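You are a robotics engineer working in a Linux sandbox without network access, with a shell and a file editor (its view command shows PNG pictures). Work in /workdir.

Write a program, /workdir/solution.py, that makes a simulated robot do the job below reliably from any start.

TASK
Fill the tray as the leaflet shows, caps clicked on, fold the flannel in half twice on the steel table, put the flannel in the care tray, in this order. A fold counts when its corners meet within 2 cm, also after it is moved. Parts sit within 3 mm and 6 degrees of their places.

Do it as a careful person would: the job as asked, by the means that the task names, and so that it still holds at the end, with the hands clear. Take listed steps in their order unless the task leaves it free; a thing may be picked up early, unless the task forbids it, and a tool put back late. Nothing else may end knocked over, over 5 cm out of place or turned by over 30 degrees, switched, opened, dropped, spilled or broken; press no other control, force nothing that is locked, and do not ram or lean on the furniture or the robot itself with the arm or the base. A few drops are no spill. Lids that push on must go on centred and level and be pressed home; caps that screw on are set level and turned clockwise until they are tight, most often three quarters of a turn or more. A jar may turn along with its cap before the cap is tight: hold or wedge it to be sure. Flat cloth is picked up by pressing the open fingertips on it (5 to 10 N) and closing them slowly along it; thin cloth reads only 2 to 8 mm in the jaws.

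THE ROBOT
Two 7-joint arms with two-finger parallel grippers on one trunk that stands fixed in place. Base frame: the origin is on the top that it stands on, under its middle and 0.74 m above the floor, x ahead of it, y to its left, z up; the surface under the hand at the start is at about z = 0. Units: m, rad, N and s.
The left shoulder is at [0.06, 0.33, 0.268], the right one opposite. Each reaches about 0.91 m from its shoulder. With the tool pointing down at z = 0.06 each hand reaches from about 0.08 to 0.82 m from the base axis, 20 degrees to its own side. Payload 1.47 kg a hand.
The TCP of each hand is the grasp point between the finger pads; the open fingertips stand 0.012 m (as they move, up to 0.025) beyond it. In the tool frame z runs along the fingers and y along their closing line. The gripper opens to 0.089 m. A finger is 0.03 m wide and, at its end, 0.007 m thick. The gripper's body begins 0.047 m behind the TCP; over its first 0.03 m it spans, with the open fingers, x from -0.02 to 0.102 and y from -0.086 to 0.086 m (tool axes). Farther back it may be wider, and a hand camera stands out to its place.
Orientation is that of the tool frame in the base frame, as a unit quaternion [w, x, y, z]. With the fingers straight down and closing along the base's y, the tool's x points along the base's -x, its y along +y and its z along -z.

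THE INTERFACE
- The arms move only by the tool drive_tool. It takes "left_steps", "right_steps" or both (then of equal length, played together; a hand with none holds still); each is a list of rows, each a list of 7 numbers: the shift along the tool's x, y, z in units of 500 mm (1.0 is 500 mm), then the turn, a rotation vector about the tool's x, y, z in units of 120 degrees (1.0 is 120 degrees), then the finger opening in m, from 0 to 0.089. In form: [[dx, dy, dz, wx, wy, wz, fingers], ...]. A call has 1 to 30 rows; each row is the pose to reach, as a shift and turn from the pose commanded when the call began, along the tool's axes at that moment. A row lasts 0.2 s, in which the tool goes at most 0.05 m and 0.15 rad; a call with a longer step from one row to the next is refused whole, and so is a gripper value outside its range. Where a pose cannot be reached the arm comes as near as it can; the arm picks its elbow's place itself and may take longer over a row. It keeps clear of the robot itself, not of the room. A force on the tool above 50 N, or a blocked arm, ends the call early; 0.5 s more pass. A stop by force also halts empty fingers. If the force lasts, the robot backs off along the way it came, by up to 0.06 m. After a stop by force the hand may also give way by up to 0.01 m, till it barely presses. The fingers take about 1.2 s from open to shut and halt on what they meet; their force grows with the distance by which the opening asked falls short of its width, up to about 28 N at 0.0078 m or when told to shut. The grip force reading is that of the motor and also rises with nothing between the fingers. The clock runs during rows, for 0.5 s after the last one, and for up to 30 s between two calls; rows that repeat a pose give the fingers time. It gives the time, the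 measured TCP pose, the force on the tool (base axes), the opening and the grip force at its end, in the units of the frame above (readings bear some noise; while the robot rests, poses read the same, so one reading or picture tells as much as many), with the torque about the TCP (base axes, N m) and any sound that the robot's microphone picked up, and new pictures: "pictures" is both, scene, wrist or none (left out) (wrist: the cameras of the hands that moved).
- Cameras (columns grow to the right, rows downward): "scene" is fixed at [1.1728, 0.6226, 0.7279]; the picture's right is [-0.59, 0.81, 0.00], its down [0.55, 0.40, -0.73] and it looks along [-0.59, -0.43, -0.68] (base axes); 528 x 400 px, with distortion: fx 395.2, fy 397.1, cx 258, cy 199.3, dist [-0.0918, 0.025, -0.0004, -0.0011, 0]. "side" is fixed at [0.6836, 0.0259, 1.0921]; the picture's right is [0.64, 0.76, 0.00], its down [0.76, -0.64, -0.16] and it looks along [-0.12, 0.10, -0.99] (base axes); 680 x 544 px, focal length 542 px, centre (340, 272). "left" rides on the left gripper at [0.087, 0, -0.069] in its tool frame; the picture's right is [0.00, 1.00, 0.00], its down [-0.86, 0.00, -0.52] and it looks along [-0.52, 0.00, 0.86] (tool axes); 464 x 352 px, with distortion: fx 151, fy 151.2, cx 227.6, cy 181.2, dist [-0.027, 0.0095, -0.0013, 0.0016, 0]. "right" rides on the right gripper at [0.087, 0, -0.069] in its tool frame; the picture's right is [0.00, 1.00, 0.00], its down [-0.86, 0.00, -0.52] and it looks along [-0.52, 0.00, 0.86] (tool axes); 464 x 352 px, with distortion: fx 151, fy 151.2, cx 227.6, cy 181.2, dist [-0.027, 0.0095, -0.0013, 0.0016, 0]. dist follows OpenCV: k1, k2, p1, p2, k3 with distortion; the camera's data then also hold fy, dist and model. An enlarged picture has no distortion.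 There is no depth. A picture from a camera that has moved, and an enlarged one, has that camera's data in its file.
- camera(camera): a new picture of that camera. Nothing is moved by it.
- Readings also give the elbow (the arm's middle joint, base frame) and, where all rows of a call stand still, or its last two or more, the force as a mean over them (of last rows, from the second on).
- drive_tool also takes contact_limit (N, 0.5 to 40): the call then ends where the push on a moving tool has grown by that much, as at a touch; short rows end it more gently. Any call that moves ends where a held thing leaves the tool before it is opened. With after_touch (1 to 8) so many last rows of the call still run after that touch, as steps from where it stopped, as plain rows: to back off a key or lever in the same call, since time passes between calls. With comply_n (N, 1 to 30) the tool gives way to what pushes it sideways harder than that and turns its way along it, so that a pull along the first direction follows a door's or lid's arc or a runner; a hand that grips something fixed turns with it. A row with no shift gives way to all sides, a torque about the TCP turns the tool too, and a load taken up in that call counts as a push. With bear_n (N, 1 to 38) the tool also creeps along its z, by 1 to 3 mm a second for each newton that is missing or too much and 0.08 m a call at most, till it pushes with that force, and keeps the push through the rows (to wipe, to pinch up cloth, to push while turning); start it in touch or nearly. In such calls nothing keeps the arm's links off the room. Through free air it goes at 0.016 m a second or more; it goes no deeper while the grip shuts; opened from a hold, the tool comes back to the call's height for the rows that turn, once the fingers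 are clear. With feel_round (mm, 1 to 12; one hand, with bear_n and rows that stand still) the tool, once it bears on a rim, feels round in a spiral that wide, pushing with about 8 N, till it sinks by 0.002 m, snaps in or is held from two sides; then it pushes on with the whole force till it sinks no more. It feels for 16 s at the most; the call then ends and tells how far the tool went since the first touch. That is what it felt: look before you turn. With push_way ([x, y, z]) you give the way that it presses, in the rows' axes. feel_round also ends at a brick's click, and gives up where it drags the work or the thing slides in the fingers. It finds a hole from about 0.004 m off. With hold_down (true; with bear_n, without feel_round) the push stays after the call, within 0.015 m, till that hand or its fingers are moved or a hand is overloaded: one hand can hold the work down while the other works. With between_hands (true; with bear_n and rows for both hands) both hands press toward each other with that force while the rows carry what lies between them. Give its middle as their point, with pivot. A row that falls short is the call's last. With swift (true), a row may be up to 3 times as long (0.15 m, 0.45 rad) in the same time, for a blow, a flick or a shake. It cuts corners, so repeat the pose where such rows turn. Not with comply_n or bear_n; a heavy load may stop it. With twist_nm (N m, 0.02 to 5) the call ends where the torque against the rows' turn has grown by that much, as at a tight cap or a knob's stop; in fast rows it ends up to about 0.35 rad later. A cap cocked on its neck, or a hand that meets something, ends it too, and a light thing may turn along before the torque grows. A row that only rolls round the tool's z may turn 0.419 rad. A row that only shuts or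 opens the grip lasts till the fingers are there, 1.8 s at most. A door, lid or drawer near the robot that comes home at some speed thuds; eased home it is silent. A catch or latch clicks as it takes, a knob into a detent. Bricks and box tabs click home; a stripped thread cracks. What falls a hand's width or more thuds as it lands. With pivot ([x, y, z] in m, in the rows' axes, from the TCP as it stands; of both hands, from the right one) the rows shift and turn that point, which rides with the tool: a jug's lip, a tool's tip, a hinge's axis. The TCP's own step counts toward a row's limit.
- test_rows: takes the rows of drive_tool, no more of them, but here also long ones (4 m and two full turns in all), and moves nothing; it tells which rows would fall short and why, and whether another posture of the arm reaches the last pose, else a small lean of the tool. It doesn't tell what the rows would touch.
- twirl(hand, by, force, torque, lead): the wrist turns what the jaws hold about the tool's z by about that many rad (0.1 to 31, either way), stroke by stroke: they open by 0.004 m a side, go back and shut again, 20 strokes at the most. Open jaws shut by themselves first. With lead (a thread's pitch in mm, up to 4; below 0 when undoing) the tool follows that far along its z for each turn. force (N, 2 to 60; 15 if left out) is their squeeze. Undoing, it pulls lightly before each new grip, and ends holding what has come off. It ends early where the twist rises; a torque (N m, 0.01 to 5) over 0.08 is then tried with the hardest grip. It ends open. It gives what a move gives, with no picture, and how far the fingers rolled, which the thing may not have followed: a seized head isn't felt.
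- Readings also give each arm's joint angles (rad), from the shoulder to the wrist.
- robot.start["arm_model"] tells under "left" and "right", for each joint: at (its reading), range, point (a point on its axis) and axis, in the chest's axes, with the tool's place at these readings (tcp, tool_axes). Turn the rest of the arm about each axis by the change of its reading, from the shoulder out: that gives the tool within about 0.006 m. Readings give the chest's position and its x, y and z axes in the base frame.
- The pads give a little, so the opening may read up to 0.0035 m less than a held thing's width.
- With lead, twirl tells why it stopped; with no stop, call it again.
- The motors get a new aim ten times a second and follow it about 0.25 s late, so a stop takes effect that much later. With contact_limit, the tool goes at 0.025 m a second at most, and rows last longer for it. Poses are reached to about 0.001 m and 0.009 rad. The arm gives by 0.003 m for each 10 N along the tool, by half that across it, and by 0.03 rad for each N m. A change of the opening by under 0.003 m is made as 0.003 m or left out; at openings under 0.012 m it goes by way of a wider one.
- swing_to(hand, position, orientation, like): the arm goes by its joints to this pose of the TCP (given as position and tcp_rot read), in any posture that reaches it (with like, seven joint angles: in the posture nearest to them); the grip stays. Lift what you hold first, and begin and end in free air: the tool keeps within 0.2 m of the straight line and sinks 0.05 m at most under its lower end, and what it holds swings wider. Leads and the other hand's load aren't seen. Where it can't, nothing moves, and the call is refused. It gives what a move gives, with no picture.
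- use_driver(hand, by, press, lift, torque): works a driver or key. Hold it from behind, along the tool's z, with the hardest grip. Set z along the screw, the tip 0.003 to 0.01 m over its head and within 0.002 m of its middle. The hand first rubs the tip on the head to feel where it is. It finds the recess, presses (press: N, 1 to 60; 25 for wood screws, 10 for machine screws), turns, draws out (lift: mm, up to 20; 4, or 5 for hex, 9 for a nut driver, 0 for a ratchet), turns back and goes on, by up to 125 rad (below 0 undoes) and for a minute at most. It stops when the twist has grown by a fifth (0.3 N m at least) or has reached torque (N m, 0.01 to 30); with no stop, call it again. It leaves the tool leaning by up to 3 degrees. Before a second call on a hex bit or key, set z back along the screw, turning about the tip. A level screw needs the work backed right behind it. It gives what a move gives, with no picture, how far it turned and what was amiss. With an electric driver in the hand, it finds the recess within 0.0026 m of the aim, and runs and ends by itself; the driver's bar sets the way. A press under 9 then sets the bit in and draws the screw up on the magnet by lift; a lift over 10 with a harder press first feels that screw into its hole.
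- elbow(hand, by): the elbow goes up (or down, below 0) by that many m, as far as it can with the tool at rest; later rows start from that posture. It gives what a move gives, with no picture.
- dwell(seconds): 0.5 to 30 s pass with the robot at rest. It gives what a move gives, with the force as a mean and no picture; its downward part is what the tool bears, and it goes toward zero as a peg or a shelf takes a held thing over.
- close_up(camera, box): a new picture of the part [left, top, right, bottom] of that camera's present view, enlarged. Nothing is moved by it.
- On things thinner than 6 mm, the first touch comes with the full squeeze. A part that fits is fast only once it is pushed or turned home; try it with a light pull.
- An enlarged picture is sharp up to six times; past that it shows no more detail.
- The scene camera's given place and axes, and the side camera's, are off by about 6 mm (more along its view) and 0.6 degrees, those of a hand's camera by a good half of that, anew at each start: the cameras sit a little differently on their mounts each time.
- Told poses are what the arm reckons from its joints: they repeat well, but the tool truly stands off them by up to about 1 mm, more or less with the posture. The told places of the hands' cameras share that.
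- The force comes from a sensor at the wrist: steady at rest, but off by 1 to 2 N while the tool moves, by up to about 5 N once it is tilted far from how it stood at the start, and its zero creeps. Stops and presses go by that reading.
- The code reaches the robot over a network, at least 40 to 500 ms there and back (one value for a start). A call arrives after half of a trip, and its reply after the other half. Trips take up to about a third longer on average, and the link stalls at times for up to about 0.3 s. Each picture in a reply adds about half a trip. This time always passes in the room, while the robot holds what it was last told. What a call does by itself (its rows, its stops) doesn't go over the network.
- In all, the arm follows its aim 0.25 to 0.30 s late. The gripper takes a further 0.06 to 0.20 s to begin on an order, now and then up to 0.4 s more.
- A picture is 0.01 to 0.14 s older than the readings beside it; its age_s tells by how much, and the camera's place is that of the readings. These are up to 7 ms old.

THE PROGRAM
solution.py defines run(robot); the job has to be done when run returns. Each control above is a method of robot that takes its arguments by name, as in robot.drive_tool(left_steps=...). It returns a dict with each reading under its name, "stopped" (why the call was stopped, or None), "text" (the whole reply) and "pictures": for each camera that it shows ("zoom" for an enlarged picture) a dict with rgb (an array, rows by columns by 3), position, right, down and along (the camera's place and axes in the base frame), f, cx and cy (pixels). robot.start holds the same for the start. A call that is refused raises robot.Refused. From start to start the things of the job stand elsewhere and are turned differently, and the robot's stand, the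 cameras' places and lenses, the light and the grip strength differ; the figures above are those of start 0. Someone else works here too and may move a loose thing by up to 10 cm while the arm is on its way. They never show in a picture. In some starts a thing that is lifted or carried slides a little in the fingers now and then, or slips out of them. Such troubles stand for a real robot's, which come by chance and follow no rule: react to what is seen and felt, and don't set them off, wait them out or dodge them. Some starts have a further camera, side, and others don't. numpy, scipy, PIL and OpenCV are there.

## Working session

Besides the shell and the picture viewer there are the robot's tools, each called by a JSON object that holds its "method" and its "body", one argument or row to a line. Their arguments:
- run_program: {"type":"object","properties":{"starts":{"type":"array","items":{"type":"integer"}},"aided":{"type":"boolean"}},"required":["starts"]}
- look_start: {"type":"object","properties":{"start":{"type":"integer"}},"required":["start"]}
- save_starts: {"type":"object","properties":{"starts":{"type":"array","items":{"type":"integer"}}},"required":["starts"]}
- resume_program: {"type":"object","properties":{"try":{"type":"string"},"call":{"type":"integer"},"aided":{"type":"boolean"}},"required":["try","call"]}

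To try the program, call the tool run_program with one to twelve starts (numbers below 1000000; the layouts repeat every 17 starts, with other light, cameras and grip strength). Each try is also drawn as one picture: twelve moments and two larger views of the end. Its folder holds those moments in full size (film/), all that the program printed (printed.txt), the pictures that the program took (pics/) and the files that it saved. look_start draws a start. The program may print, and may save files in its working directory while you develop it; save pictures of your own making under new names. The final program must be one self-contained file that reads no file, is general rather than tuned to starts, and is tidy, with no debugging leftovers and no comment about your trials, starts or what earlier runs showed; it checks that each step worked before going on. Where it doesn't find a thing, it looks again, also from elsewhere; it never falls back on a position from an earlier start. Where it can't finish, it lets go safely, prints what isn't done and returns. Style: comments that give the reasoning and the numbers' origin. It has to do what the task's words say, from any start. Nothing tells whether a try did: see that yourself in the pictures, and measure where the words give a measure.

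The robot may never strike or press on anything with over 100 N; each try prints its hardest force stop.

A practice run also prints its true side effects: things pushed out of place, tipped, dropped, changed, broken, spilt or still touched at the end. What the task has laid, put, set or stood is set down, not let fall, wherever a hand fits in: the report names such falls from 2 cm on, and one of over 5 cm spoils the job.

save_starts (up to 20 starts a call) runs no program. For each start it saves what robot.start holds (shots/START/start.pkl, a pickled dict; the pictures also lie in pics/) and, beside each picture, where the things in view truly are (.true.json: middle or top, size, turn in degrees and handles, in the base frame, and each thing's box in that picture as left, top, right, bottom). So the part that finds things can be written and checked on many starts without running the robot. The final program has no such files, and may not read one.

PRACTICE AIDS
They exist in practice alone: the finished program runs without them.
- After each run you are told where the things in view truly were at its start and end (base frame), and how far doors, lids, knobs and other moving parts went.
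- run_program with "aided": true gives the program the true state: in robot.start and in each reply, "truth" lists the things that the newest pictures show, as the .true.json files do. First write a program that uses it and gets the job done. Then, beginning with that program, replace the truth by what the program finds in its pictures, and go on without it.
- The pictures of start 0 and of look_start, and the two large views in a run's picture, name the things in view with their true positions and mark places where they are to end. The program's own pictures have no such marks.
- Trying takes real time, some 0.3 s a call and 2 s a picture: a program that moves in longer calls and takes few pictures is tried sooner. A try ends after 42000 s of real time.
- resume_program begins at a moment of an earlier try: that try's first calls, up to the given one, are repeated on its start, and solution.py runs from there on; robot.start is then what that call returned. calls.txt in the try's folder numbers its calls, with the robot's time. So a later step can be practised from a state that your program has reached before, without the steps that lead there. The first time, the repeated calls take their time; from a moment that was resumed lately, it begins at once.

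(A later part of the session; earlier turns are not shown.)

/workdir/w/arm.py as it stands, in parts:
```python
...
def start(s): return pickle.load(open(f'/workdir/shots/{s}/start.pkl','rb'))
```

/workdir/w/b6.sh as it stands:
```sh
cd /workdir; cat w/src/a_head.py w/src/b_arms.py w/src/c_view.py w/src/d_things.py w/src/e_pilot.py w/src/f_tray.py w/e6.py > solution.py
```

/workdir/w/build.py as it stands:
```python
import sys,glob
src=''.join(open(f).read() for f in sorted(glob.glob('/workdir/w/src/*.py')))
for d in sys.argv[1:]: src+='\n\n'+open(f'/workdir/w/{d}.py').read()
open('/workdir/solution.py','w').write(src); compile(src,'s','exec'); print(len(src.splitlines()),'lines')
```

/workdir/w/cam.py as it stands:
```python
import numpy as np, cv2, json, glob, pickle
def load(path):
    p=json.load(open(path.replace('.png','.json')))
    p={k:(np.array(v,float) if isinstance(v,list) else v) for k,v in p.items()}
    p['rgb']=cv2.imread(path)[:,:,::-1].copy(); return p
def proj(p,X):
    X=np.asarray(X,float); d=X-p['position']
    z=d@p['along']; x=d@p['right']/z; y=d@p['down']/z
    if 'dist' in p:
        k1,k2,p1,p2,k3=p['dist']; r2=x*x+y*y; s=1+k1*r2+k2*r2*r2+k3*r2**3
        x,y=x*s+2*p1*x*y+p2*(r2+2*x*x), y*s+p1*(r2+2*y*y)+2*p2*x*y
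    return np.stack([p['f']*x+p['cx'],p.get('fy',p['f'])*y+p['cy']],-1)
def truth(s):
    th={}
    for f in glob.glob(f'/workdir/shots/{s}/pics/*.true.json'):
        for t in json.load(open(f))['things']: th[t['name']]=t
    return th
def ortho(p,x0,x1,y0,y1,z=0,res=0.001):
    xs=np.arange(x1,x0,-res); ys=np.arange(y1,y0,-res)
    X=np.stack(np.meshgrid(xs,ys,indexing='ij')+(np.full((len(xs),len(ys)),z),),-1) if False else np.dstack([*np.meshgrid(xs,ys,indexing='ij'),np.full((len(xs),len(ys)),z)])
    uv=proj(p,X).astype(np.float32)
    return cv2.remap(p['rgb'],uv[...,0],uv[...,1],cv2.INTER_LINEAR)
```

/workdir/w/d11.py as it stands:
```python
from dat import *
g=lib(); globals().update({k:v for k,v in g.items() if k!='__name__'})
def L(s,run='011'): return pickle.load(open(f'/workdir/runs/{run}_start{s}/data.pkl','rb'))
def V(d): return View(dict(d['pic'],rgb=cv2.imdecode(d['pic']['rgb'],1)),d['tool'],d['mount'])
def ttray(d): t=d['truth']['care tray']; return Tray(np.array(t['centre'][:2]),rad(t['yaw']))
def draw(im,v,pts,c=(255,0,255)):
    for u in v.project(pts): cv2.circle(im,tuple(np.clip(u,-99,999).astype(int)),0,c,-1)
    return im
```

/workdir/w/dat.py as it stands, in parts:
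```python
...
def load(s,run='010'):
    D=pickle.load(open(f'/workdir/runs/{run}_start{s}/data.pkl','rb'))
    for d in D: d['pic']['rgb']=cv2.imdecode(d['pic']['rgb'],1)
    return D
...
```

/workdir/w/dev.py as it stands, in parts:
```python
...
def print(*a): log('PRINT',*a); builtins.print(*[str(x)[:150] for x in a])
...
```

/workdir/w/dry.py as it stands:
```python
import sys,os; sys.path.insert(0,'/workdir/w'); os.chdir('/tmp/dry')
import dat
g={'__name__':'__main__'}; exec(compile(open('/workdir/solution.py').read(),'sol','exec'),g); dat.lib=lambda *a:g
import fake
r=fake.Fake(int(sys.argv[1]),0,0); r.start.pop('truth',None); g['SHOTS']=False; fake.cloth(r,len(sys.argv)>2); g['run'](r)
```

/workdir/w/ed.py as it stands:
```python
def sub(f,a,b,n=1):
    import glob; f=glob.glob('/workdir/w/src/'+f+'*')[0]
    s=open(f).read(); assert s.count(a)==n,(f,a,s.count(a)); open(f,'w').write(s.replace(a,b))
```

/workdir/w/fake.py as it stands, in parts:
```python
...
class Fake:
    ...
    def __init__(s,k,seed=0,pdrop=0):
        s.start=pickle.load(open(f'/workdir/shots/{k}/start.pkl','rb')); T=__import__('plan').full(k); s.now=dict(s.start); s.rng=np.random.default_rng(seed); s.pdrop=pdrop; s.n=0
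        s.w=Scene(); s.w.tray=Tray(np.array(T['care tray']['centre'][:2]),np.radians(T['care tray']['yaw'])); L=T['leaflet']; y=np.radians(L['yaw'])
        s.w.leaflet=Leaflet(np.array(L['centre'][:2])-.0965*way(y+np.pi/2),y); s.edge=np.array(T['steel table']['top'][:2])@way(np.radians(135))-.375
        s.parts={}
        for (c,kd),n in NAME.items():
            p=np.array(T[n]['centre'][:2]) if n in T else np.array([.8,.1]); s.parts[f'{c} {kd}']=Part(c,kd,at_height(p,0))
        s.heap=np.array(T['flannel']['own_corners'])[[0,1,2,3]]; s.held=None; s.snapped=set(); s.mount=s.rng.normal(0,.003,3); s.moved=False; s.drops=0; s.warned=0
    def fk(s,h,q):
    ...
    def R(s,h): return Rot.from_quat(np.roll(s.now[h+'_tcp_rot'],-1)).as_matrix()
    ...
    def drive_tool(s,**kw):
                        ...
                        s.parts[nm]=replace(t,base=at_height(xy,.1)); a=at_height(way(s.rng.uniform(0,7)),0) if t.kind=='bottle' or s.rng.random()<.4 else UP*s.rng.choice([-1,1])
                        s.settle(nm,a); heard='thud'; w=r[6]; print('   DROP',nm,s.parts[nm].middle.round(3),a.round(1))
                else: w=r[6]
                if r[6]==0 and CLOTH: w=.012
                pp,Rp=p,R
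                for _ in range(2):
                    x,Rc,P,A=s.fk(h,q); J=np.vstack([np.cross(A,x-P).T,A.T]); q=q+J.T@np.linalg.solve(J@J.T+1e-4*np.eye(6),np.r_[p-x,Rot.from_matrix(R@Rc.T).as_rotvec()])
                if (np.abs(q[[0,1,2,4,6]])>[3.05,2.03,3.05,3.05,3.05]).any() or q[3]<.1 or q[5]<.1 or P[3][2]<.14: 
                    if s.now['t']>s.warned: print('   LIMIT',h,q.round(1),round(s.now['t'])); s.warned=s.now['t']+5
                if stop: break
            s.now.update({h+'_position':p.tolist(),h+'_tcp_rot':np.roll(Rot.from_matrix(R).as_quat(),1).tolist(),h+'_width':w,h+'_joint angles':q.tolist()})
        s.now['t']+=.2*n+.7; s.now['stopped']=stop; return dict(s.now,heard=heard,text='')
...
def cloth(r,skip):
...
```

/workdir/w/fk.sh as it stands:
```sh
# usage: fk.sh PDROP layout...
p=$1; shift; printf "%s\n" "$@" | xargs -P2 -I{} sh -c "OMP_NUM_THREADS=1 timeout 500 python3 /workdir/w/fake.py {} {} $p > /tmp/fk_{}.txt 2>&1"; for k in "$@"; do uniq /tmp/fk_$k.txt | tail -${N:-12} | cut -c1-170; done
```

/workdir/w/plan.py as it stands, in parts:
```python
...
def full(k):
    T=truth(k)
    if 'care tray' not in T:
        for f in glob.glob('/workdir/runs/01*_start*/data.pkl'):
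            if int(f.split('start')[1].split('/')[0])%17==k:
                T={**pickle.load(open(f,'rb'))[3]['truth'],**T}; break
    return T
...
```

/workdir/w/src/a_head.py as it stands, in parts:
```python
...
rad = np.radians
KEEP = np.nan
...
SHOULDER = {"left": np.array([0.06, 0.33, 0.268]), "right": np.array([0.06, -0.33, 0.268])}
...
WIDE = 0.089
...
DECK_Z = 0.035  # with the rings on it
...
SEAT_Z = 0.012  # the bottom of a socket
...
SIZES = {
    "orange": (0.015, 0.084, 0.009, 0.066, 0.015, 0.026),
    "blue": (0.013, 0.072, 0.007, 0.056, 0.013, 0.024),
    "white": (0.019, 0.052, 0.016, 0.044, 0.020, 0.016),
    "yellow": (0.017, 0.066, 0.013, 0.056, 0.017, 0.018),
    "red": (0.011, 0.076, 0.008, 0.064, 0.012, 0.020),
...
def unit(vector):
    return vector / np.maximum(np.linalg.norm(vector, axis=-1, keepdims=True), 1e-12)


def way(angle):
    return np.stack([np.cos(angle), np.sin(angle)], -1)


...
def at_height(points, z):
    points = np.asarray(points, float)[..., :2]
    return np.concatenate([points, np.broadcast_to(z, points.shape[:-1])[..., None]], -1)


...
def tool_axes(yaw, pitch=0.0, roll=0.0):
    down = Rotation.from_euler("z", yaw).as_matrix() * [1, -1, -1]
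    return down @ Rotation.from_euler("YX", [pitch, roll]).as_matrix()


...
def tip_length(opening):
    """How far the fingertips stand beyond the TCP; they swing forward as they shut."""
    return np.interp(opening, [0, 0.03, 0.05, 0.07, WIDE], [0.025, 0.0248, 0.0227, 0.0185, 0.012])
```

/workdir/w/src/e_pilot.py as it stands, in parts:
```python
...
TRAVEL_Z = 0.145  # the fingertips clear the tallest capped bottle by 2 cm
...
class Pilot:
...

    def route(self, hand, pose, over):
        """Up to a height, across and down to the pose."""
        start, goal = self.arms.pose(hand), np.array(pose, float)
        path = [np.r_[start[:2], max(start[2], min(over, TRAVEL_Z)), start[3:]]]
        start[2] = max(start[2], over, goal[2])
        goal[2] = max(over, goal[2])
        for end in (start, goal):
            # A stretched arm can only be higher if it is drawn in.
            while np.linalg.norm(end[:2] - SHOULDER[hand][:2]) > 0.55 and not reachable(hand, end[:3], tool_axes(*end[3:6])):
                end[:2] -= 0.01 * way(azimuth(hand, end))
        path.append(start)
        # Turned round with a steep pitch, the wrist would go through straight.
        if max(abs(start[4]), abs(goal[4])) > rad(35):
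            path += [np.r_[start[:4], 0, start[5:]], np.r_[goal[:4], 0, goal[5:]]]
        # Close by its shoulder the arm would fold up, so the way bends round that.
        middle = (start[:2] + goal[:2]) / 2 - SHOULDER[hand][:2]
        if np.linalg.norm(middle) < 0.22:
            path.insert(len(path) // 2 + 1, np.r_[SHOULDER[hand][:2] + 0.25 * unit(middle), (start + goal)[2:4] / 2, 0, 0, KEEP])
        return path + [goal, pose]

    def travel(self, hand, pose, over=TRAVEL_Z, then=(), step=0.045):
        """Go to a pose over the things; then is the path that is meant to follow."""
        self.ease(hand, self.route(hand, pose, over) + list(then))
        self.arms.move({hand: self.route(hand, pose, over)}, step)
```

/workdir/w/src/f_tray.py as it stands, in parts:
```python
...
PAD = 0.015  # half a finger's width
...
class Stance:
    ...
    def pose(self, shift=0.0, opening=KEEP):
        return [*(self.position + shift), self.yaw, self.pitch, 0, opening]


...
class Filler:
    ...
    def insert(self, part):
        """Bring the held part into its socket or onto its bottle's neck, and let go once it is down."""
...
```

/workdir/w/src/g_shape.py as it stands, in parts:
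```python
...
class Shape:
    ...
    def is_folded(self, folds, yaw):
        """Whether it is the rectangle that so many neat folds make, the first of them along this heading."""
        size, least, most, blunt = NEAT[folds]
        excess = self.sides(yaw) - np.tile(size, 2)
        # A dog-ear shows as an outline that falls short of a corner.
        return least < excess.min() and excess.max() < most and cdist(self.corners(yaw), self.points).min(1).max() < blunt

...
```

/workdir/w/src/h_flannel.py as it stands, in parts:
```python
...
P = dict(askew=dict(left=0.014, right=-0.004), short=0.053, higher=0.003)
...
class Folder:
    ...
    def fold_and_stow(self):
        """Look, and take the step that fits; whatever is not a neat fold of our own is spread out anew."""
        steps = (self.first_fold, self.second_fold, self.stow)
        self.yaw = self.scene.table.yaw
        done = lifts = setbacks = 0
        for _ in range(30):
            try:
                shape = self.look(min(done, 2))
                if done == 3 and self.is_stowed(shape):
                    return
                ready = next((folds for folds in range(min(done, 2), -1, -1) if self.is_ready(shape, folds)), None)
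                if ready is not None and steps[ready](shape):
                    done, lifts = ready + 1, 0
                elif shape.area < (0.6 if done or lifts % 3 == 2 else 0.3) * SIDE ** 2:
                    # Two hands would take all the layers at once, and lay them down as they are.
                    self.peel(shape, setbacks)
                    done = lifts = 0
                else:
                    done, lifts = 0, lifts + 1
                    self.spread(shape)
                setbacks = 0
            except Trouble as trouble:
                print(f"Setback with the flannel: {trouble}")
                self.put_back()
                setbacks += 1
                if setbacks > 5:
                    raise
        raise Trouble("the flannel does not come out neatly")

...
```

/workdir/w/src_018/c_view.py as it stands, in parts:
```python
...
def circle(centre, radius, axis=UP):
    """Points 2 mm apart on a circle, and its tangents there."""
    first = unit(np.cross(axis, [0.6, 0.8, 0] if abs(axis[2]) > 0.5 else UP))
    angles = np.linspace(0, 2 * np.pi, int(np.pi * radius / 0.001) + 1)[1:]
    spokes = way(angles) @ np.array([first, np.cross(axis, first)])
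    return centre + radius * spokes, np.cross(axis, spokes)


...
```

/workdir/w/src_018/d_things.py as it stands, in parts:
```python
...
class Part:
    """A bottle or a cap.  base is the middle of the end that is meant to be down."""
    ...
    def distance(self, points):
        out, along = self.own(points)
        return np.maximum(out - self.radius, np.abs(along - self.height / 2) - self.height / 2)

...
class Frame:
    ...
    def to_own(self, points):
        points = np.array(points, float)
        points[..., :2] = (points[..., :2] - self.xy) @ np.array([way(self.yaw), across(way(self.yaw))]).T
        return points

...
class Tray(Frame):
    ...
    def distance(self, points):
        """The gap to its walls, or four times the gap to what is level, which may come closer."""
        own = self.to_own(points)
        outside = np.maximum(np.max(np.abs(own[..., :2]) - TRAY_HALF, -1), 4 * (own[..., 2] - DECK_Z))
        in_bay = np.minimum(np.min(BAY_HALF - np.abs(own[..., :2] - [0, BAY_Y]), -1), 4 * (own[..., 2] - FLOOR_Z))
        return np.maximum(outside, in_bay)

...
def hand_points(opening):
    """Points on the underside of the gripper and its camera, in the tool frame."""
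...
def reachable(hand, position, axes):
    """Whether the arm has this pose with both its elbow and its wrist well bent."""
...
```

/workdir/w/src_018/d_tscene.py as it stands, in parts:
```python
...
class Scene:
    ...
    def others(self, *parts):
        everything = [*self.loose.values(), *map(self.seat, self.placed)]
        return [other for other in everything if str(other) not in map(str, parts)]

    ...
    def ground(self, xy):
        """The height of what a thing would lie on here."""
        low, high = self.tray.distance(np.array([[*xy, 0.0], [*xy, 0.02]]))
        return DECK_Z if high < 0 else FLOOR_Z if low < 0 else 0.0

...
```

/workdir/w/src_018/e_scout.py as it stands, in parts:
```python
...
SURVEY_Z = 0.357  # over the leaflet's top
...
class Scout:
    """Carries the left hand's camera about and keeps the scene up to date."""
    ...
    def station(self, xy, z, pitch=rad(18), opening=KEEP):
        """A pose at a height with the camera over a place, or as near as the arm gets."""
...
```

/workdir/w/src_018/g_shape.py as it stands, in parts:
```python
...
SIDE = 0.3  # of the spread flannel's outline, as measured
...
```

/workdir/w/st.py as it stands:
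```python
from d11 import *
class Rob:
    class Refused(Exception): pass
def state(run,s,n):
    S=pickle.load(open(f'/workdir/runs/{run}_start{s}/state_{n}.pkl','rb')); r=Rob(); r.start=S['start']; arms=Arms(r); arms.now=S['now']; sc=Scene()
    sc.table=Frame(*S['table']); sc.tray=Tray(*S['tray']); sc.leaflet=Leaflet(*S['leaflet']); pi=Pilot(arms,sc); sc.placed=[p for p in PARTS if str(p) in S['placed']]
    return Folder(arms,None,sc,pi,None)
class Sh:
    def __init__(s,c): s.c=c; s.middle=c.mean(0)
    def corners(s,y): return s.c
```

```bash
cd /workdir/w && python3 - <<'E'
from plan import full
print([full(k)['flannel']['lies_open'] for k in range(17)])
E
grep -n -B6 LIMIT /tmp/fk_1.txt | cut -c1-150; grep -c LIMIT /tmp/fk_*.txt | tr '\n' ' '; grep -B8 -m1 LIMIT /tmp/fk_2.txt | cut -c1-150
```

```text
[0.3, 0.35, 0.38, 0.35, 0.24, 0.25, 0.38, 0.24, 0.24, 0.36, 0.36, 0.38, 0.37, 0.38, 0.24, 0.4, 0.24]
1-   DROP red bottle [0.33 0.2  0.01] [ 0.9 -0.4  0. ]
2-Setback with the red bottle: it is not to be seen in the fingers
3-   DROP orange bottle [0.5  0.3  0.02] [ 1. -0.  0.]
4-Setback with the orange bottle: it is not to be seen in the fingers
5:   LIMIT left [ 0.7 -2.1  0.1  3.3  0.1  1.6 -0.1] 186
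/tmp/fk_0.txt:0 /tmp/fk_1.txt:1 /tmp/fk_10.txt:0 /tmp/fk_11.txt:0 /tmp/fk_12.txt:0 /tmp/fk_13.txt:0 /tmp/fk_14.txt:0 /tmp/fk_15.txt:0 /tmp/fk_16.txt:0 /tmp/fk_2.txt:3 /tmp/fk_3.txt:0 /tmp/fk_4.txt:0 /tmp/fk_5.txt:0 /tmp/fk_6.txt:0 /tmp/fk_7.txt:0 /tmp/fk_8.txt:0 /tmp/fk_9.txt:0    DROP blue bottle [0.63 0.33 0.01] [ 0.3 -0.9  0. ]
Setback with the blue bottle: it is not to be seen in the fingers
   DROP blue bottle [ 0.41 -0.04  0.01] [-0.2  1.   0. ]
Setback with the blue bottle: it is not to be seen in the fingers
   DROP red cap [0.4  0.39 0.01] [ 1.  -0.1  0. ]
Setback with the red cap: it is not to be seen in the fingers
   LIMIT left [ 0.  -2.1  0.2  3.3  0.2  1.7 -0.2] 503
```

```bash
cd /workdir/w && python3 - <<'E'
from ed import sub
sub('h_','''                elif shape.area < (0.6 if done or lifts % 3 == 2 else 0.3) * SIDE ** 2:
''','''                elif shape.area < 0.6 * SIDE ** 2 and (done or lifts % 3 == 2 or shape.is_folded(2, self.yaw)):
''')
s=open('fake.py').read()
s=s.replace("print('   LIMIT',h,q.round(1),round(s.now['t']));","print('   LIMIT',h,q.round(1),round(s.now['t']),p0.round(2),p.round(2),R[:,2].round(1),[f.name for f in __import__('traceback').extract_stack()][-7:-2]);")
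s=s.replace("s.heap=np.array(T['flannel']['own_corners'])[[0,1,2,3]];","s.heap=np.array(T['flannel']['own_corners']); m=s.heap.mean(0); s.heap=np.r_[s.heap,circle(m*[1,1,0],.07)[0]];")
open('fake.py','w').write(s)
E
N=30 timeout 570 bash fk.sh 0.02 1 2 | grep LIMIT; grep LIMIT /tmp/fk_[12].txt; python3 - <<'E'
import pickle
s=pickle.load(open('/workdir/shots/1/start.pkl','rb')); print(s['arm_model']['left']['range'])
E
```

```text
   LIMIT left [ 0.7 -2.1  0.1  3.3  0.1  1.6 -0.1] 186 [0.37 0.28 0.21] [0.18 0.22 0.15] [ 0.2 -0.2 -1. ] ['bring', 'search', 'inspect', 'travel', 'move']
/tmp/fk_1.txt:   LIMIT left [ 0.7 -2.1  0.1  3.3  0.1  1.6 -0.1] 186 [0.37 0.28 0.21] [0.18 0.22 0.15] [ 0.2 -0.2 -1. ] ['bring', 'search', 'inspect', 'travel', 'move']
[[-3.05433, 3.05433], [-2.02458, 2.05949], [-3.05433, 3.05433], [-0.05236, 3.15905], [-3.05433, 3.05433], [-1.65806, 3.10669], [-3.05433, 3.05433]]
```

```bash
cd /workdir/w && python3 - <<'E'
from ed import sub
sub('e_s','np.arange(max(np.linalg.norm(xy - shoulder), 0.3), 0.2, -0.02)','np.arange(max(np.linalg.norm(xy - shoulder), 0.35), 0.33, -0.02)')
E
N=40 timeout 575 bash fk.sh 0.02 1 7 4 5 8 14 16 0 | grep -v "gaps\|True\|None\|stow yaws\|not to be seen in the fingers"
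```

```text
   DROP red bottle [0.33 0.2  0.01] [ 0.9 -0.4  0. ]
   DROP orange bottle [0.5  0.3  0.02] [ 1. -0.  0.]
   DROP red cap [0.47 0.33 0.01] [-0. -0. -1.]
   touched red bottle
Setback with the red cap: there is no room to put it down
Stopped: the red cap could not be placed.  Not done: placing the red cap, folding and stowing the flannel.
END ['1', '1', '0.02'] robot s 548 pics 124 real 82 off ['red cap'] snapped 4
   DROP orange bottle [0.54 0.29 0.02] [ 1.  -0.1  0. ]
   touched orange bottle
   DROP orange cap [0.72 0.27 0.01] [0.9 0.5 0. ]
Setback with the orange cap: the hand met something
   DROP orange cap [0.66 0.2  0.01] [-1.  -0.1  0. ]
   touched table
Done: the tray is filled and the folded flannel lies in it.
END ['7', '7', '0.02'] robot s 797 pics 172 real 95 off [] snapped 5
   DROP orange cap [0.69 0.12 0.01] [0. 0. 1.]
   DROP yellow cap [0.51 0.06 0.01] [0. 0. 1.]
   DROP orange cap [0.64 0.06 0.01] [-1.   0.1  0. ]
Done: the tray is filled and the folded flannel lies in it.
END ['4', '4', '0.02'] robot s 651 pics 138 real 56 off [] snapped 5
   DROP red bottle [0.76 0.35 0.01] [-1.  -0.2  0. ]
   DROP blue bottle [0.57 0.26 0.02] [ 0.8 -0.6  0. ]
   DROP red bottle [ 0.33 -0.19  0.01] [0.9 0.3 0. ]
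Done: the tray is filled and the folded flannel lies in it.
END ['5', '5', '0.02'] robot s 798 pics 158 real 102 off [] snapped 5
   DROP blue bottle [0.52 0.27 0.02] [1.  0.1 0. ]
   DROP blue bottle [ 0.46 -0.02  0.01] [-0.8 -0.6  0. ]
   DROP blue bottle [ 0.44 -0.01  0.01] [ 0.2 -1.   0. ]
Done: the tray is filled and the folded flannel lies in it.
END ['8', '8', '0.02'] robot s 744 pics 145 real 85 off [] snapped 5
   DROP orange bottle [0.4  0.07 0.01] [0.1 1.  0. ]
   DROP blue bottle [0.71 0.35 0.01] [-1.  -0.3  0. ]
   DROP red bottle [0.74 0.3  0.01] [1.  0.1 0. ]
Done: the tray is filled and the folded flannel lies in it.
END ['14', '14', '0.02'] robot s 825 pics 172 real 129 off [] snapped 5
   DROP orange bottle [0.6  0.34 0.02] [-0.7 -0.7  0. ]
   DROP orange bottle [0.53 0.35 0.02] [0.8 0.6 0. ]
   DROP yellow cap [0.58 0.32 0.01] [-0. -0. -1.]
   touched yellow bottle
Setback with the yellow cap: it will not stand up in the clear
Stopped: the yellow cap could not be placed.  Not done: placing the yellow cap, folding and stowing the flannel.
END ['16', '16', '0.02'] robot s 1359 pics 346 real 174 off ['yellow cap'] snapped 4
   DROP orange bottle [0.6  0.11 0.01] [0.8 0.6 0. ]
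   DROP blue bottle [0.64 0.46 0.01] [0.2 1.  0. ]
   DROP yellow cap [ 0.27 -0.16  0.02] [-0.3 -0.9  0. ]
   touched table
Done: the tray is filled and the folded flannel lies in it.
END ['0', '0', '0.02'] robot s 690 pics 145 real 79 off [] snapped 5
```

```bash
cd /workdir/w && (OMP_NUM_THREADS=1 timeout 500 python3 fake.py 1 1 0.02 t > /tmp/t1.txt 2>&1 & OMP_NUM_THREADS=1 timeout 500 python3 fake.py 16 16 0.02 t > /tmp/t16.txt 2>&1; wait); sed -n '/DROP red cap/,$p' /tmp/t1.txt | cut -c1-200 | head -14; echo; sed -n '/DROP yellow cap/,$p' /tmp/t16.txt | cut -c1-200 | head -30
```

```text
   DROP red cap [0.47 0.33 0.01] [-0. -0. -1.]
   touched red bottle
Setback with the red cap: it is not to be seen in the fingers
  rec 3 red cap true [-0. -0. -1.] guess [ 0.  0. -1.] [ 0.48 -0.23  1.  ] -> (array([ 0., -0., -1.]), array([0.01, 0.02, 0.72]))
  room [-118.   76.] -0.008500728166120478 z -0.0021251820415301194 tray -0.0024314333239645464 leaf 0.23540247328651157 {}
Setback with the red cap: there is no room to put it down
  room [-118.     74.97] -0.0035503963674756306 z -0.0008875990918689076 tray -0.0020686169125132547 leaf 0.23683518783857338 {}
Setback with the red cap: there is no room to put it down
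  room [-118.   76.] -0.010269474144904756 z -0.002567368536226189 tray -0.0024074145465801944 leaf 0.23544728960372172 {}
Setback with the red cap: there is no room to put it down
  room [-118.   76.] -0.010572528550373647 z -0.002643132137593412 tray -0.002388952916137971 leaf 0.23544599946486774 {}
Setback with the red cap: there is no room to put it down
Stopped: the red cap could not be placed.  Not done: placing the red cap, folding and stowing the flannel.
  room [-118.   76.] -0.010572528550373675 z -0.0026431321375934187 tray -0.002443308699286134 leaf 0.2353900661586106 {}

   DROP yellow cap [0.58 0.32 0.01] [-0. -0. -1.]
   touched yellow bottle
Setback with the yellow cap: it is not to be seen in the fingers
  rec 3 yellow cap true [-0. -0. -1.] guess [ 0.  0. -1.] [-0.31  0.46  1.  ] -> (array([ 0., -0., -1.]), array([-0.02, -0.01,  0.72]))
  set down, pitch 75.0
  rec 3 yellow cap true [0.3 0.9 0. ] guess [-0.2 -1.   0. ] [0.33 0.34 0.28] -> (array([0.3, 0.9, 0. ]), array([-0.07, -0.19,  0.28]))
  set down, pitch 1.0
  rec 3 yellow cap true [ 0.3  0.9 -0. ] guess [0.5 0.9 0. ] [-0.41 -0.29 -0.16] -> (array([0.3, 0.9, 0. ]), array([-0.13, -0.19,  0.15]))
  set down, pitch 1.0
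  rec 3 yellow cap true [ 0.3  0.9 -0. ] guess [-0.2 -1.   0. ] [-0.36  0.85  0.82] -> (array([0.3, 0.9, 0. ]), array([-0.11, -0.12,  0.19]))
  set down, pitch 1.0
  rec 3 yellow cap true [ 0.3  0.9 -0. ] guess [-0.2 -1.   0. ] [-0.38  0.79  0.83] -> (array([0.3, 0.9, 0. ]), array([-0.13, -0.14,  0.14]))
  set down, pitch 1.0
  rec 3 yellow cap true [ 0.3  0.9 -0. ] guess [-0.2 -1.   0. ] [-0.33  0.92  0.35] -> (array([0.3, 0.9, 0. ]), array([-0.08, -0.17,  0.26]))
  set down, pitch 1.0
  rec 3 yellow cap true [ 0.3  0.9 -0. ] guess [-0.2 -1.   0. ] [-0.42  0.69  0.84] -> (array([0.3, 0.9, 0. ]), array([-0.07, -0.18,  0.28]))
  set down, pitch 1.0
  rec 3 yellow cap true [ 0.3  0.9 -0. ] guess [-0.2 -1.   0. ] [-0.42  0.67  0.86] -> (array([0.3, 0.9, 0. ]), array([-0.08, -0.14,  0.24]))
Setback with the yellow cap: it will not stand up in the clear
  rec 3 yellow cap true [ 0.3  0.9 -0. ] guess [-0.2 -1.   0. ] [ 0.26 -0.08  0.  ] -> (array([0.3, 0.9, 0. ]), array([-0.12, -0.17,  0.31]))
  set down, pitch 1.0
  rec 3 yellow cap true [ 0.3  0.9 -0. ] guess [-0.2 -1.   0. ] [-0.43  0.83  0.83] -> (array([0.3, 0.9, 0. ]), array([-0.08, -0.14,  0.14]))
  set down, pitch 1.0
  rec 3 yellow cap true [ 0.3  0.9 -0. ] guess [-0.2 -1.   0. ] [-0.38  0.81 -0.17] -> (array([0.3, 0.9, 0. ]), array([-0.13, -0.16,  0.17]))
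  set down, pitch 1.0
  rec 3 yellow cap true [ 0.3  0.9 -0. ] guess [-0.2 -1.   0. ] [ 0.62 -0.05  0.32] -> (array([0.3, 0.9, 0. ]), array([-0.07, -0.18,  0.32]))
  set down, pitch 1.0
  rec 3 yellow cap true [ 0.3  0.9 -0. ] guess [-0.2 -1.   0. ] [-0.39  0.78  0.82] -> (array([0.3, 0.9, 0. ]), array([-0.1 , -0.16,  0.13]))
  set down, pitch 1.0
  rec 3 yellow cap true [ 0.3  0.9 -0. ] guess [-0.2 -1.   0. ] [-0.36  0.85  0.82] -> (array([0.3, 0.9, 0. ]), array([-0.17, -0.18,  0.38]))
```

```bash
cd /workdir/w && python3 - <<'E'
from d11 import *
for col in SIZES:
  for kind in ('cap','bottle'):
    part=Part(col,kind); part=replace(part,axis=np.array([1.,0,0]),base=np.array([0,0,part.radius])); tip=tip_length(2*part.radius); grip=DECK_Z-SEAT_Z+.009 if kind=='bottle' else .004; o=[]
    for pitch in rad([-20,-15]):
        point=part.middle+at_height((max(grip,PAD+.002)-part.height/2)*way(0.),.0015+PAD*abs(np.sin(pitch))-part.radius); pos=point-tip*tool_axes(0,pitch)[:,2]
        o+=[round(4e3*(pos+hand_points(w)@tool_axes(0,pitch).T)[:,2].min(),1) for w in 2*(part.radius+np.array([.011,.007,.004]))]
    print(part,o)
E
grep -n "set down\|room" /tmp/t16.txt | head -5
```

```text
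orange cap [np.float64(14.1), np.float64(10.2), np.float64(7.8), np.float64(14.7), np.float64(10.6), np.float64(8.2)]
orange bottle [np.float64(14.1), np.float64(10.2), np.float64(7.8), np.float64(14.7), np.float64(10.6), np.float64(8.2)]
blue cap [np.float64(11.8), np.float64(8.7), np.float64(6.3), np.float64(12.4), np.float64(9.1), np.float64(6.7)]
blue bottle [np.float64(11.8), np.float64(8.7), np.float64(6.3), np.float64(12.4), np.float64(9.1), np.float64(6.7)]
white cap [np.float64(18.1), np.float64(11.7), np.float64(7.8), np.float64(18.8), np.float64(12.3), np.float64(8.2)]
white bottle [np.float64(17.3), np.float64(10.9), np.float64(7.8), np.float64(17.9), np.float64(11.5), np.float64(8.2)]
yellow cap [np.float64(15.7), np.float64(10.2), np.float64(7.8), np.float64(16.3), np.float64(10.6), np.float64(8.2)]
yellow bottle [np.float64(15.7), np.float64(10.2), np.float64(7.8), np.float64(16.3), np.float64(10.6), np.float64(8.2)]
red cap [np.float64(11.1), np.float64(7.9), np.float64(5.6), np.float64(11.6), np.float64(8.4), np.float64(5.9)]
red bottle [np.float64(10.4), np.float64(7.2), np.float64(4.8), np.float64(10.9), np.float64(7.6), np.float64(5.2)]
7:  set down, pitch 74.0
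13:  set down, pitch 75.0
15:  set down, pitch 1.0
17:  set down, pitch 1.0
19:  set down, pitch 1.0
```

```bash
cd /workdir/w && python3 - <<'E'
from ed import sub
sub('f_','''        height = lean * part.height / 2 + (1 - lean) * part.radius
''','''        opening = 2 * part.radius + 0.016
        # Its middle comes down to this height, or the last few mm short of it where a finger is lower.
        height = max(lean * part.height / 2 + (1 - lean) * part.radius,
                     ((part.middle - hand_points(opening)) @ tool_axes(0, pitch)[2]).max() - 0.002)
''')
sub('f_','''            if (scene.table.to_own(xy)[1] > 0.09 and scene.leaflet.to_own(xy)[1] < -0.08 and not scene.ground(xy)
                    and scene.room(at_height([xy], 0.02), scene.others()) > 0.055):
''','''            # To take it from any side again, the camera needs 0.12 of room.
            room = min(scene.room(at_height([xy], 0.031), scene.others()), scene.tray.distance(at_height(xy, 0.02)), 0.12)
            if scene.table.to_own(xy)[1] > 0.09 and scene.leaflet.to_own(xy)[1] < -0.08 and not scene.ground(xy) and room > 0.055:
''')
sub('f_','merit=-0.02 * abs(distance - 0.5)','merit=0.1 * room - 0.02 * abs(distance - 0.5)')
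sub('f_','stances, [2 * part.radius + 0.016])','stances, [opening])')
E
N=40 timeout 575 bash fk.sh 0.02 1 16 6 9 10 13 | grep -v "gaps\|True\|None\|stow yaws\|not to be seen in the fingers"
```

```text
   DROP red bottle [0.33 0.2  0.01] [ 0.9 -0.4  0. ]
   DROP orange bottle [0.5  0.3  0.02] [ 1. -0.  0.]
   DROP orange bottle [0.59 0.5  0.01] [ 0.9 -0.4  0. ]
Done: the tray is filled and the folded flannel lies in it.
END ['1', '1', '0.02'] robot s 766 pics 151 real 93 off [] snapped 5
   DROP orange bottle [0.6  0.34 0.02] [-0.7 -0.7  0. ]
   DROP orange bottle [0.53 0.35 0.02] [0.8 0.6 0. ]
   DROP yellow cap [0.58 0.32 0.01] [-0. -0. -1.]
   touched yellow bottle
   touched table
Done: the tray is filled and the folded flannel lies in it.
END ['16', '16', '0.02'] robot s 767 pics 151 real 83 off [] snapped 5
   DROP orange bottle [0.65 0.06 0.01] [ 1.  -0.2  0. ]
   DROP blue bottle [0.48 0.22 0.02] [-0.6 -0.8  0. ]
   DROP yellow bottle [0.67 0.11 0.02] [ 1.  -0.1  0. ]
   touched yellow bottle
Setback with the orange bottle: the hand met something
Done: the tray is filled and the folded flannel lies in it.
END ['6', '6', '0.02'] robot s 1003 pics 220 real 189 off [] snapped 5
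   DROP blue cap [0.58 0.19 0.01] [-0. -0. -1.]
   DROP red cap [0.69 0.38 0.01] [0. 0. 1.]
   touched red bottle
   DROP blue cap [0.56 0.14 0.01] [1.  0.1 0. ]
Done: the tray is filled and the folded flannel lies in it.
END ['9', '9', '0.02'] robot s 654 pics 134 real 52 off [] snapped 5
   DROP yellow bottle [0.54 0.36 0.02] [0.7 0.7 0. ]
   DROP red bottle [0.67 0.45 0.01] [ 0.2 -1.   0. ]
   DROP yellow bottle [0.48 0.07 0.02] [-0.1  1.   0. ]
Done: the tray is filled and the folded flannel lies in it.
END ['10', '10', '0.02'] robot s 733 pics 142 real 90 off [] snapped 5
   DROP yellow bottle [0.7  0.38 0.02] [ 0.7 -0.7  0. ]
   DROP orange bottle [0.69 0.47 0.01] [ 1.  -0.1  0. ]
   DROP yellow bottle [0.74 0.39 0.02] [0.8 0.6 0. ]
   LIMIT left [ 0.   1.  -0.2  0.1  0.   2.   1.4] 215 [0.73 0.34 0.21] [0.73 0.34 0.36] [ 0.   0.1 -1. ] ['fill', 'find_tray', 'survey', 'travel', 'move']
   LIMIT left [ 0.6  1.4 -0.2 -0.8  0.4  2.6  0.2] 222 [0.42 0.   0.36] [ 0.39 -0.02  0.36] [ 0.  0. -1.] ['fill', 'find_tray', 'survey', 'travel', 'move']
Done: the tray is filled and the folded flannel lies in it.
END ['13', '13', '0.02'] robot s 807 pics 157 real 98 off [] snapped 5
```

```bash
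cd /workdir/w && python3 - <<'E'
from st import *
f=state('018',563,230); a=f.arms
a.pose=lambda h:np.array([.73,.34,.21,rad(90),rad(5),0,.05])
print(np.array(f.pilot.route('left',f.pilot and Scout(a,None,f.scene,f.pilot).station(SHOULDER['left'][:2]+.55*way(rad(-50)),SURVEY_Z,opening=WIDE),TRAVEL_Z)))
for z in (.2,.25,.3,.357): print(z,reachable('left',np.array([.73,.34,z]),tool_axes(rad(90),rad(5))))
E
```

```text
[[ 0.73  0.34  0.21  1.57  0.09  0.    0.05]
 [ 0.66  0.34  0.36  1.57  0.09  0.    0.05]
 [ 0.37 -0.04  0.36 -0.87  0.31  0.    0.09]
 [ 0.37 -0.04  0.36 -0.87  0.31  0.    0.09]]
0.2 True
0.25 False
0.3 False
0.357 False
```

```bash
cd /workdir/w && cat > /tmp/h.py <<'E'
import sys; sys.path.insert(0,'/workdir/w'); import fake,numpy as np
np.set_printoptions(precision=2,suppress=True)
r=fake.Fake(13,13,.02); P=fake.G['Pilot']; ro=P.route
def route(s,*a):
    o=ro(s,*a)
    if 205<r.now['t']<216: print(round(r.now['t']),np.array(o),a[2])
    if r.now['t']>216: sys.exit()
    return o
P.route=route; fake.cloth(r,0); fake.G['run'](r)
E
OMP_NUM_THREADS=1 python3 /tmp/h.py | tail -14
```

```text
212 [[ 0.73  0.34  0.14  1.43  1.3   0.    0.09]
 [ 0.73  0.34  0.36  1.43  1.3   0.    0.09]
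 [ 0.73  0.34  0.36  1.43  0.    0.    0.09]
 [ 0.37 -0.04  0.36 -0.87  0.    0.    0.09]
 [ 0.37 -0.04  0.36 -0.87  0.31  0.    0.09]
 [ 0.37 -0.04  0.36 -0.87  0.31  0.    0.09]] 0.145
215 [[ 0.73  0.34  0.21  1.43  1.3   0.    0.09]
 [ 0.73  0.34  0.36  1.43  1.3   0.    0.09]
 [ 0.73  0.34  0.36  1.43  0.    0.    0.09]
 [ 0.37 -0.04  0.36 -0.87  0.    0.    0.09]
 [ 0.37 -0.04  0.36 -0.87  0.31  0.    0.09]
 [ 0.37 -0.04  0.36 -0.87  0.31  0.    0.09]] 0.145
   LIMIT left [ 0.   1.  -0.2  0.1  0.   2.   1.4] 215 [0.73 0.34 0.21] [0.73 0.34 0.36] [ 0.   0.1 -1. ] ['fill', 'find_tray', 'survey', 'travel', 'move']
   LIMIT left [ 0.6  1.4 -0.2 -0.8  0.4  2.6  0.2] 222 [0.42 0.   0.36] [ 0.39 -0.02  0.36] [ 0.  0. -1.] ['fill', 'find_tray', 'survey', 'travel', 'move']
```

```bash
cd /workdir/w && python3 - <<'E'
s=open('src/e_pilot.py').read()
a=s.index('    def route('); b=s.index('    def travel(')
s=s[:a]+'''    def route(self, hand, pose, over):
        """Up to a height, across and down to the pose."""
        start, goal, shoulder = self.arms.pose(hand), np.array(pose, float), SHOULDER[hand][:2]
        clear = np.r_[start[:2], max(start[2], min(over, TRAVEL_Z)), start[3:]]
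        start[2] = max(start[2], over, goal[2])
        goal[2] = max(over, goal[2])
        path = [start, goal]
        # Turned round with a steep pitch, the wrist would go through straight.
        if max(abs(start[4]), abs(goal[4])) > rad(35):
            path[1:1] = [np.r_[end[:4], 0, end[5:]] for end in path]
        # Close by its shoulder the arm would fold up, so the way bends round that.
        middle = (start[:2] + goal[:2]) / 2 - shoulder
        if np.linalg.norm(middle) < 0.22:
            path.insert(len(path) // 2, np.r_[shoulder + 0.25 * unit(middle), (start + goal)[2:4] / 2, 0, 0, KEEP])
        for point in path:
            # A stretched arm can only be higher if it is drawn in.
            while np.linalg.norm(point[:2] - shoulder) > 0.55 and not reachable(hand, point[:3], tool_axes(*point[3:6])):
                point[:2] -= 0.01 * unit(point[:2] - shoulder)
        return [clear, *path, pose]

'''+s[b:]
open('src/e_pilot.py','w').write(s)
E
N=40 timeout 400 bash fk.sh 0.02 13 15 | grep -v "gaps\|True\|None\|stow yaws\|not to be seen in the fingers"; python3 build.py dev && mkdir -p /tmp/dry && timeout 170 python3 dry.py 2 skip | tail -3 | cut -c1-200; grep -c CRASH /tmp/dry/log.txt; grep -n "CAP" dev.py | cut -c1-80
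```

```text
   DROP yellow bottle [0.7  0.38 0.02] [ 0.7 -0.7  0. ]
   DROP orange bottle [0.69 0.47 0.01] [ 1.  -0.1  0. ]
   DROP yellow bottle [0.74 0.39 0.02] [0.8 0.6 0. ]
Done: the tray is filled and the folded flannel lies in it.
END ['13', '13', '0.02'] robot s 793 pics 157 real 99 off [] snapped 5
   DROP orange bottle [0.44 0.2  0.02] [0.9 0.4 0. ]
   DROP blue bottle [0.46 0.46 0.01] [-1.   0.1  0. ]
   DROP orange bottle [0.52 0.32 0.02] [ 0. -1.  0.]
Done: the tray is filled and the folded flannel lies in it.
END ['15', '15', '0.02'] robot s 801 pics 158 real 96 off [] snapped 5
2152 lines
   stow yaws [-90. -81.]
stow True 211 [0.16 0.2 ] [ 0.2 -0.   0.2  2.5 -0.2  0.7 -0. ] [ 0.3 -0.8 -0.7  2.3 -0.5  1.5 -0.6]
Done: the tray is filled and the folded flannel lies in it.
0
12:    if self.now['t']>CAP: raise RuntimeError('time cap')
48:SHOTS=True; CAP=1000
```

```bash
cd /workdir/w && sed -i 's/CAP=1000/CAP=900/' dev.py && python3 build.py dev
```

```text
2152 lines
```

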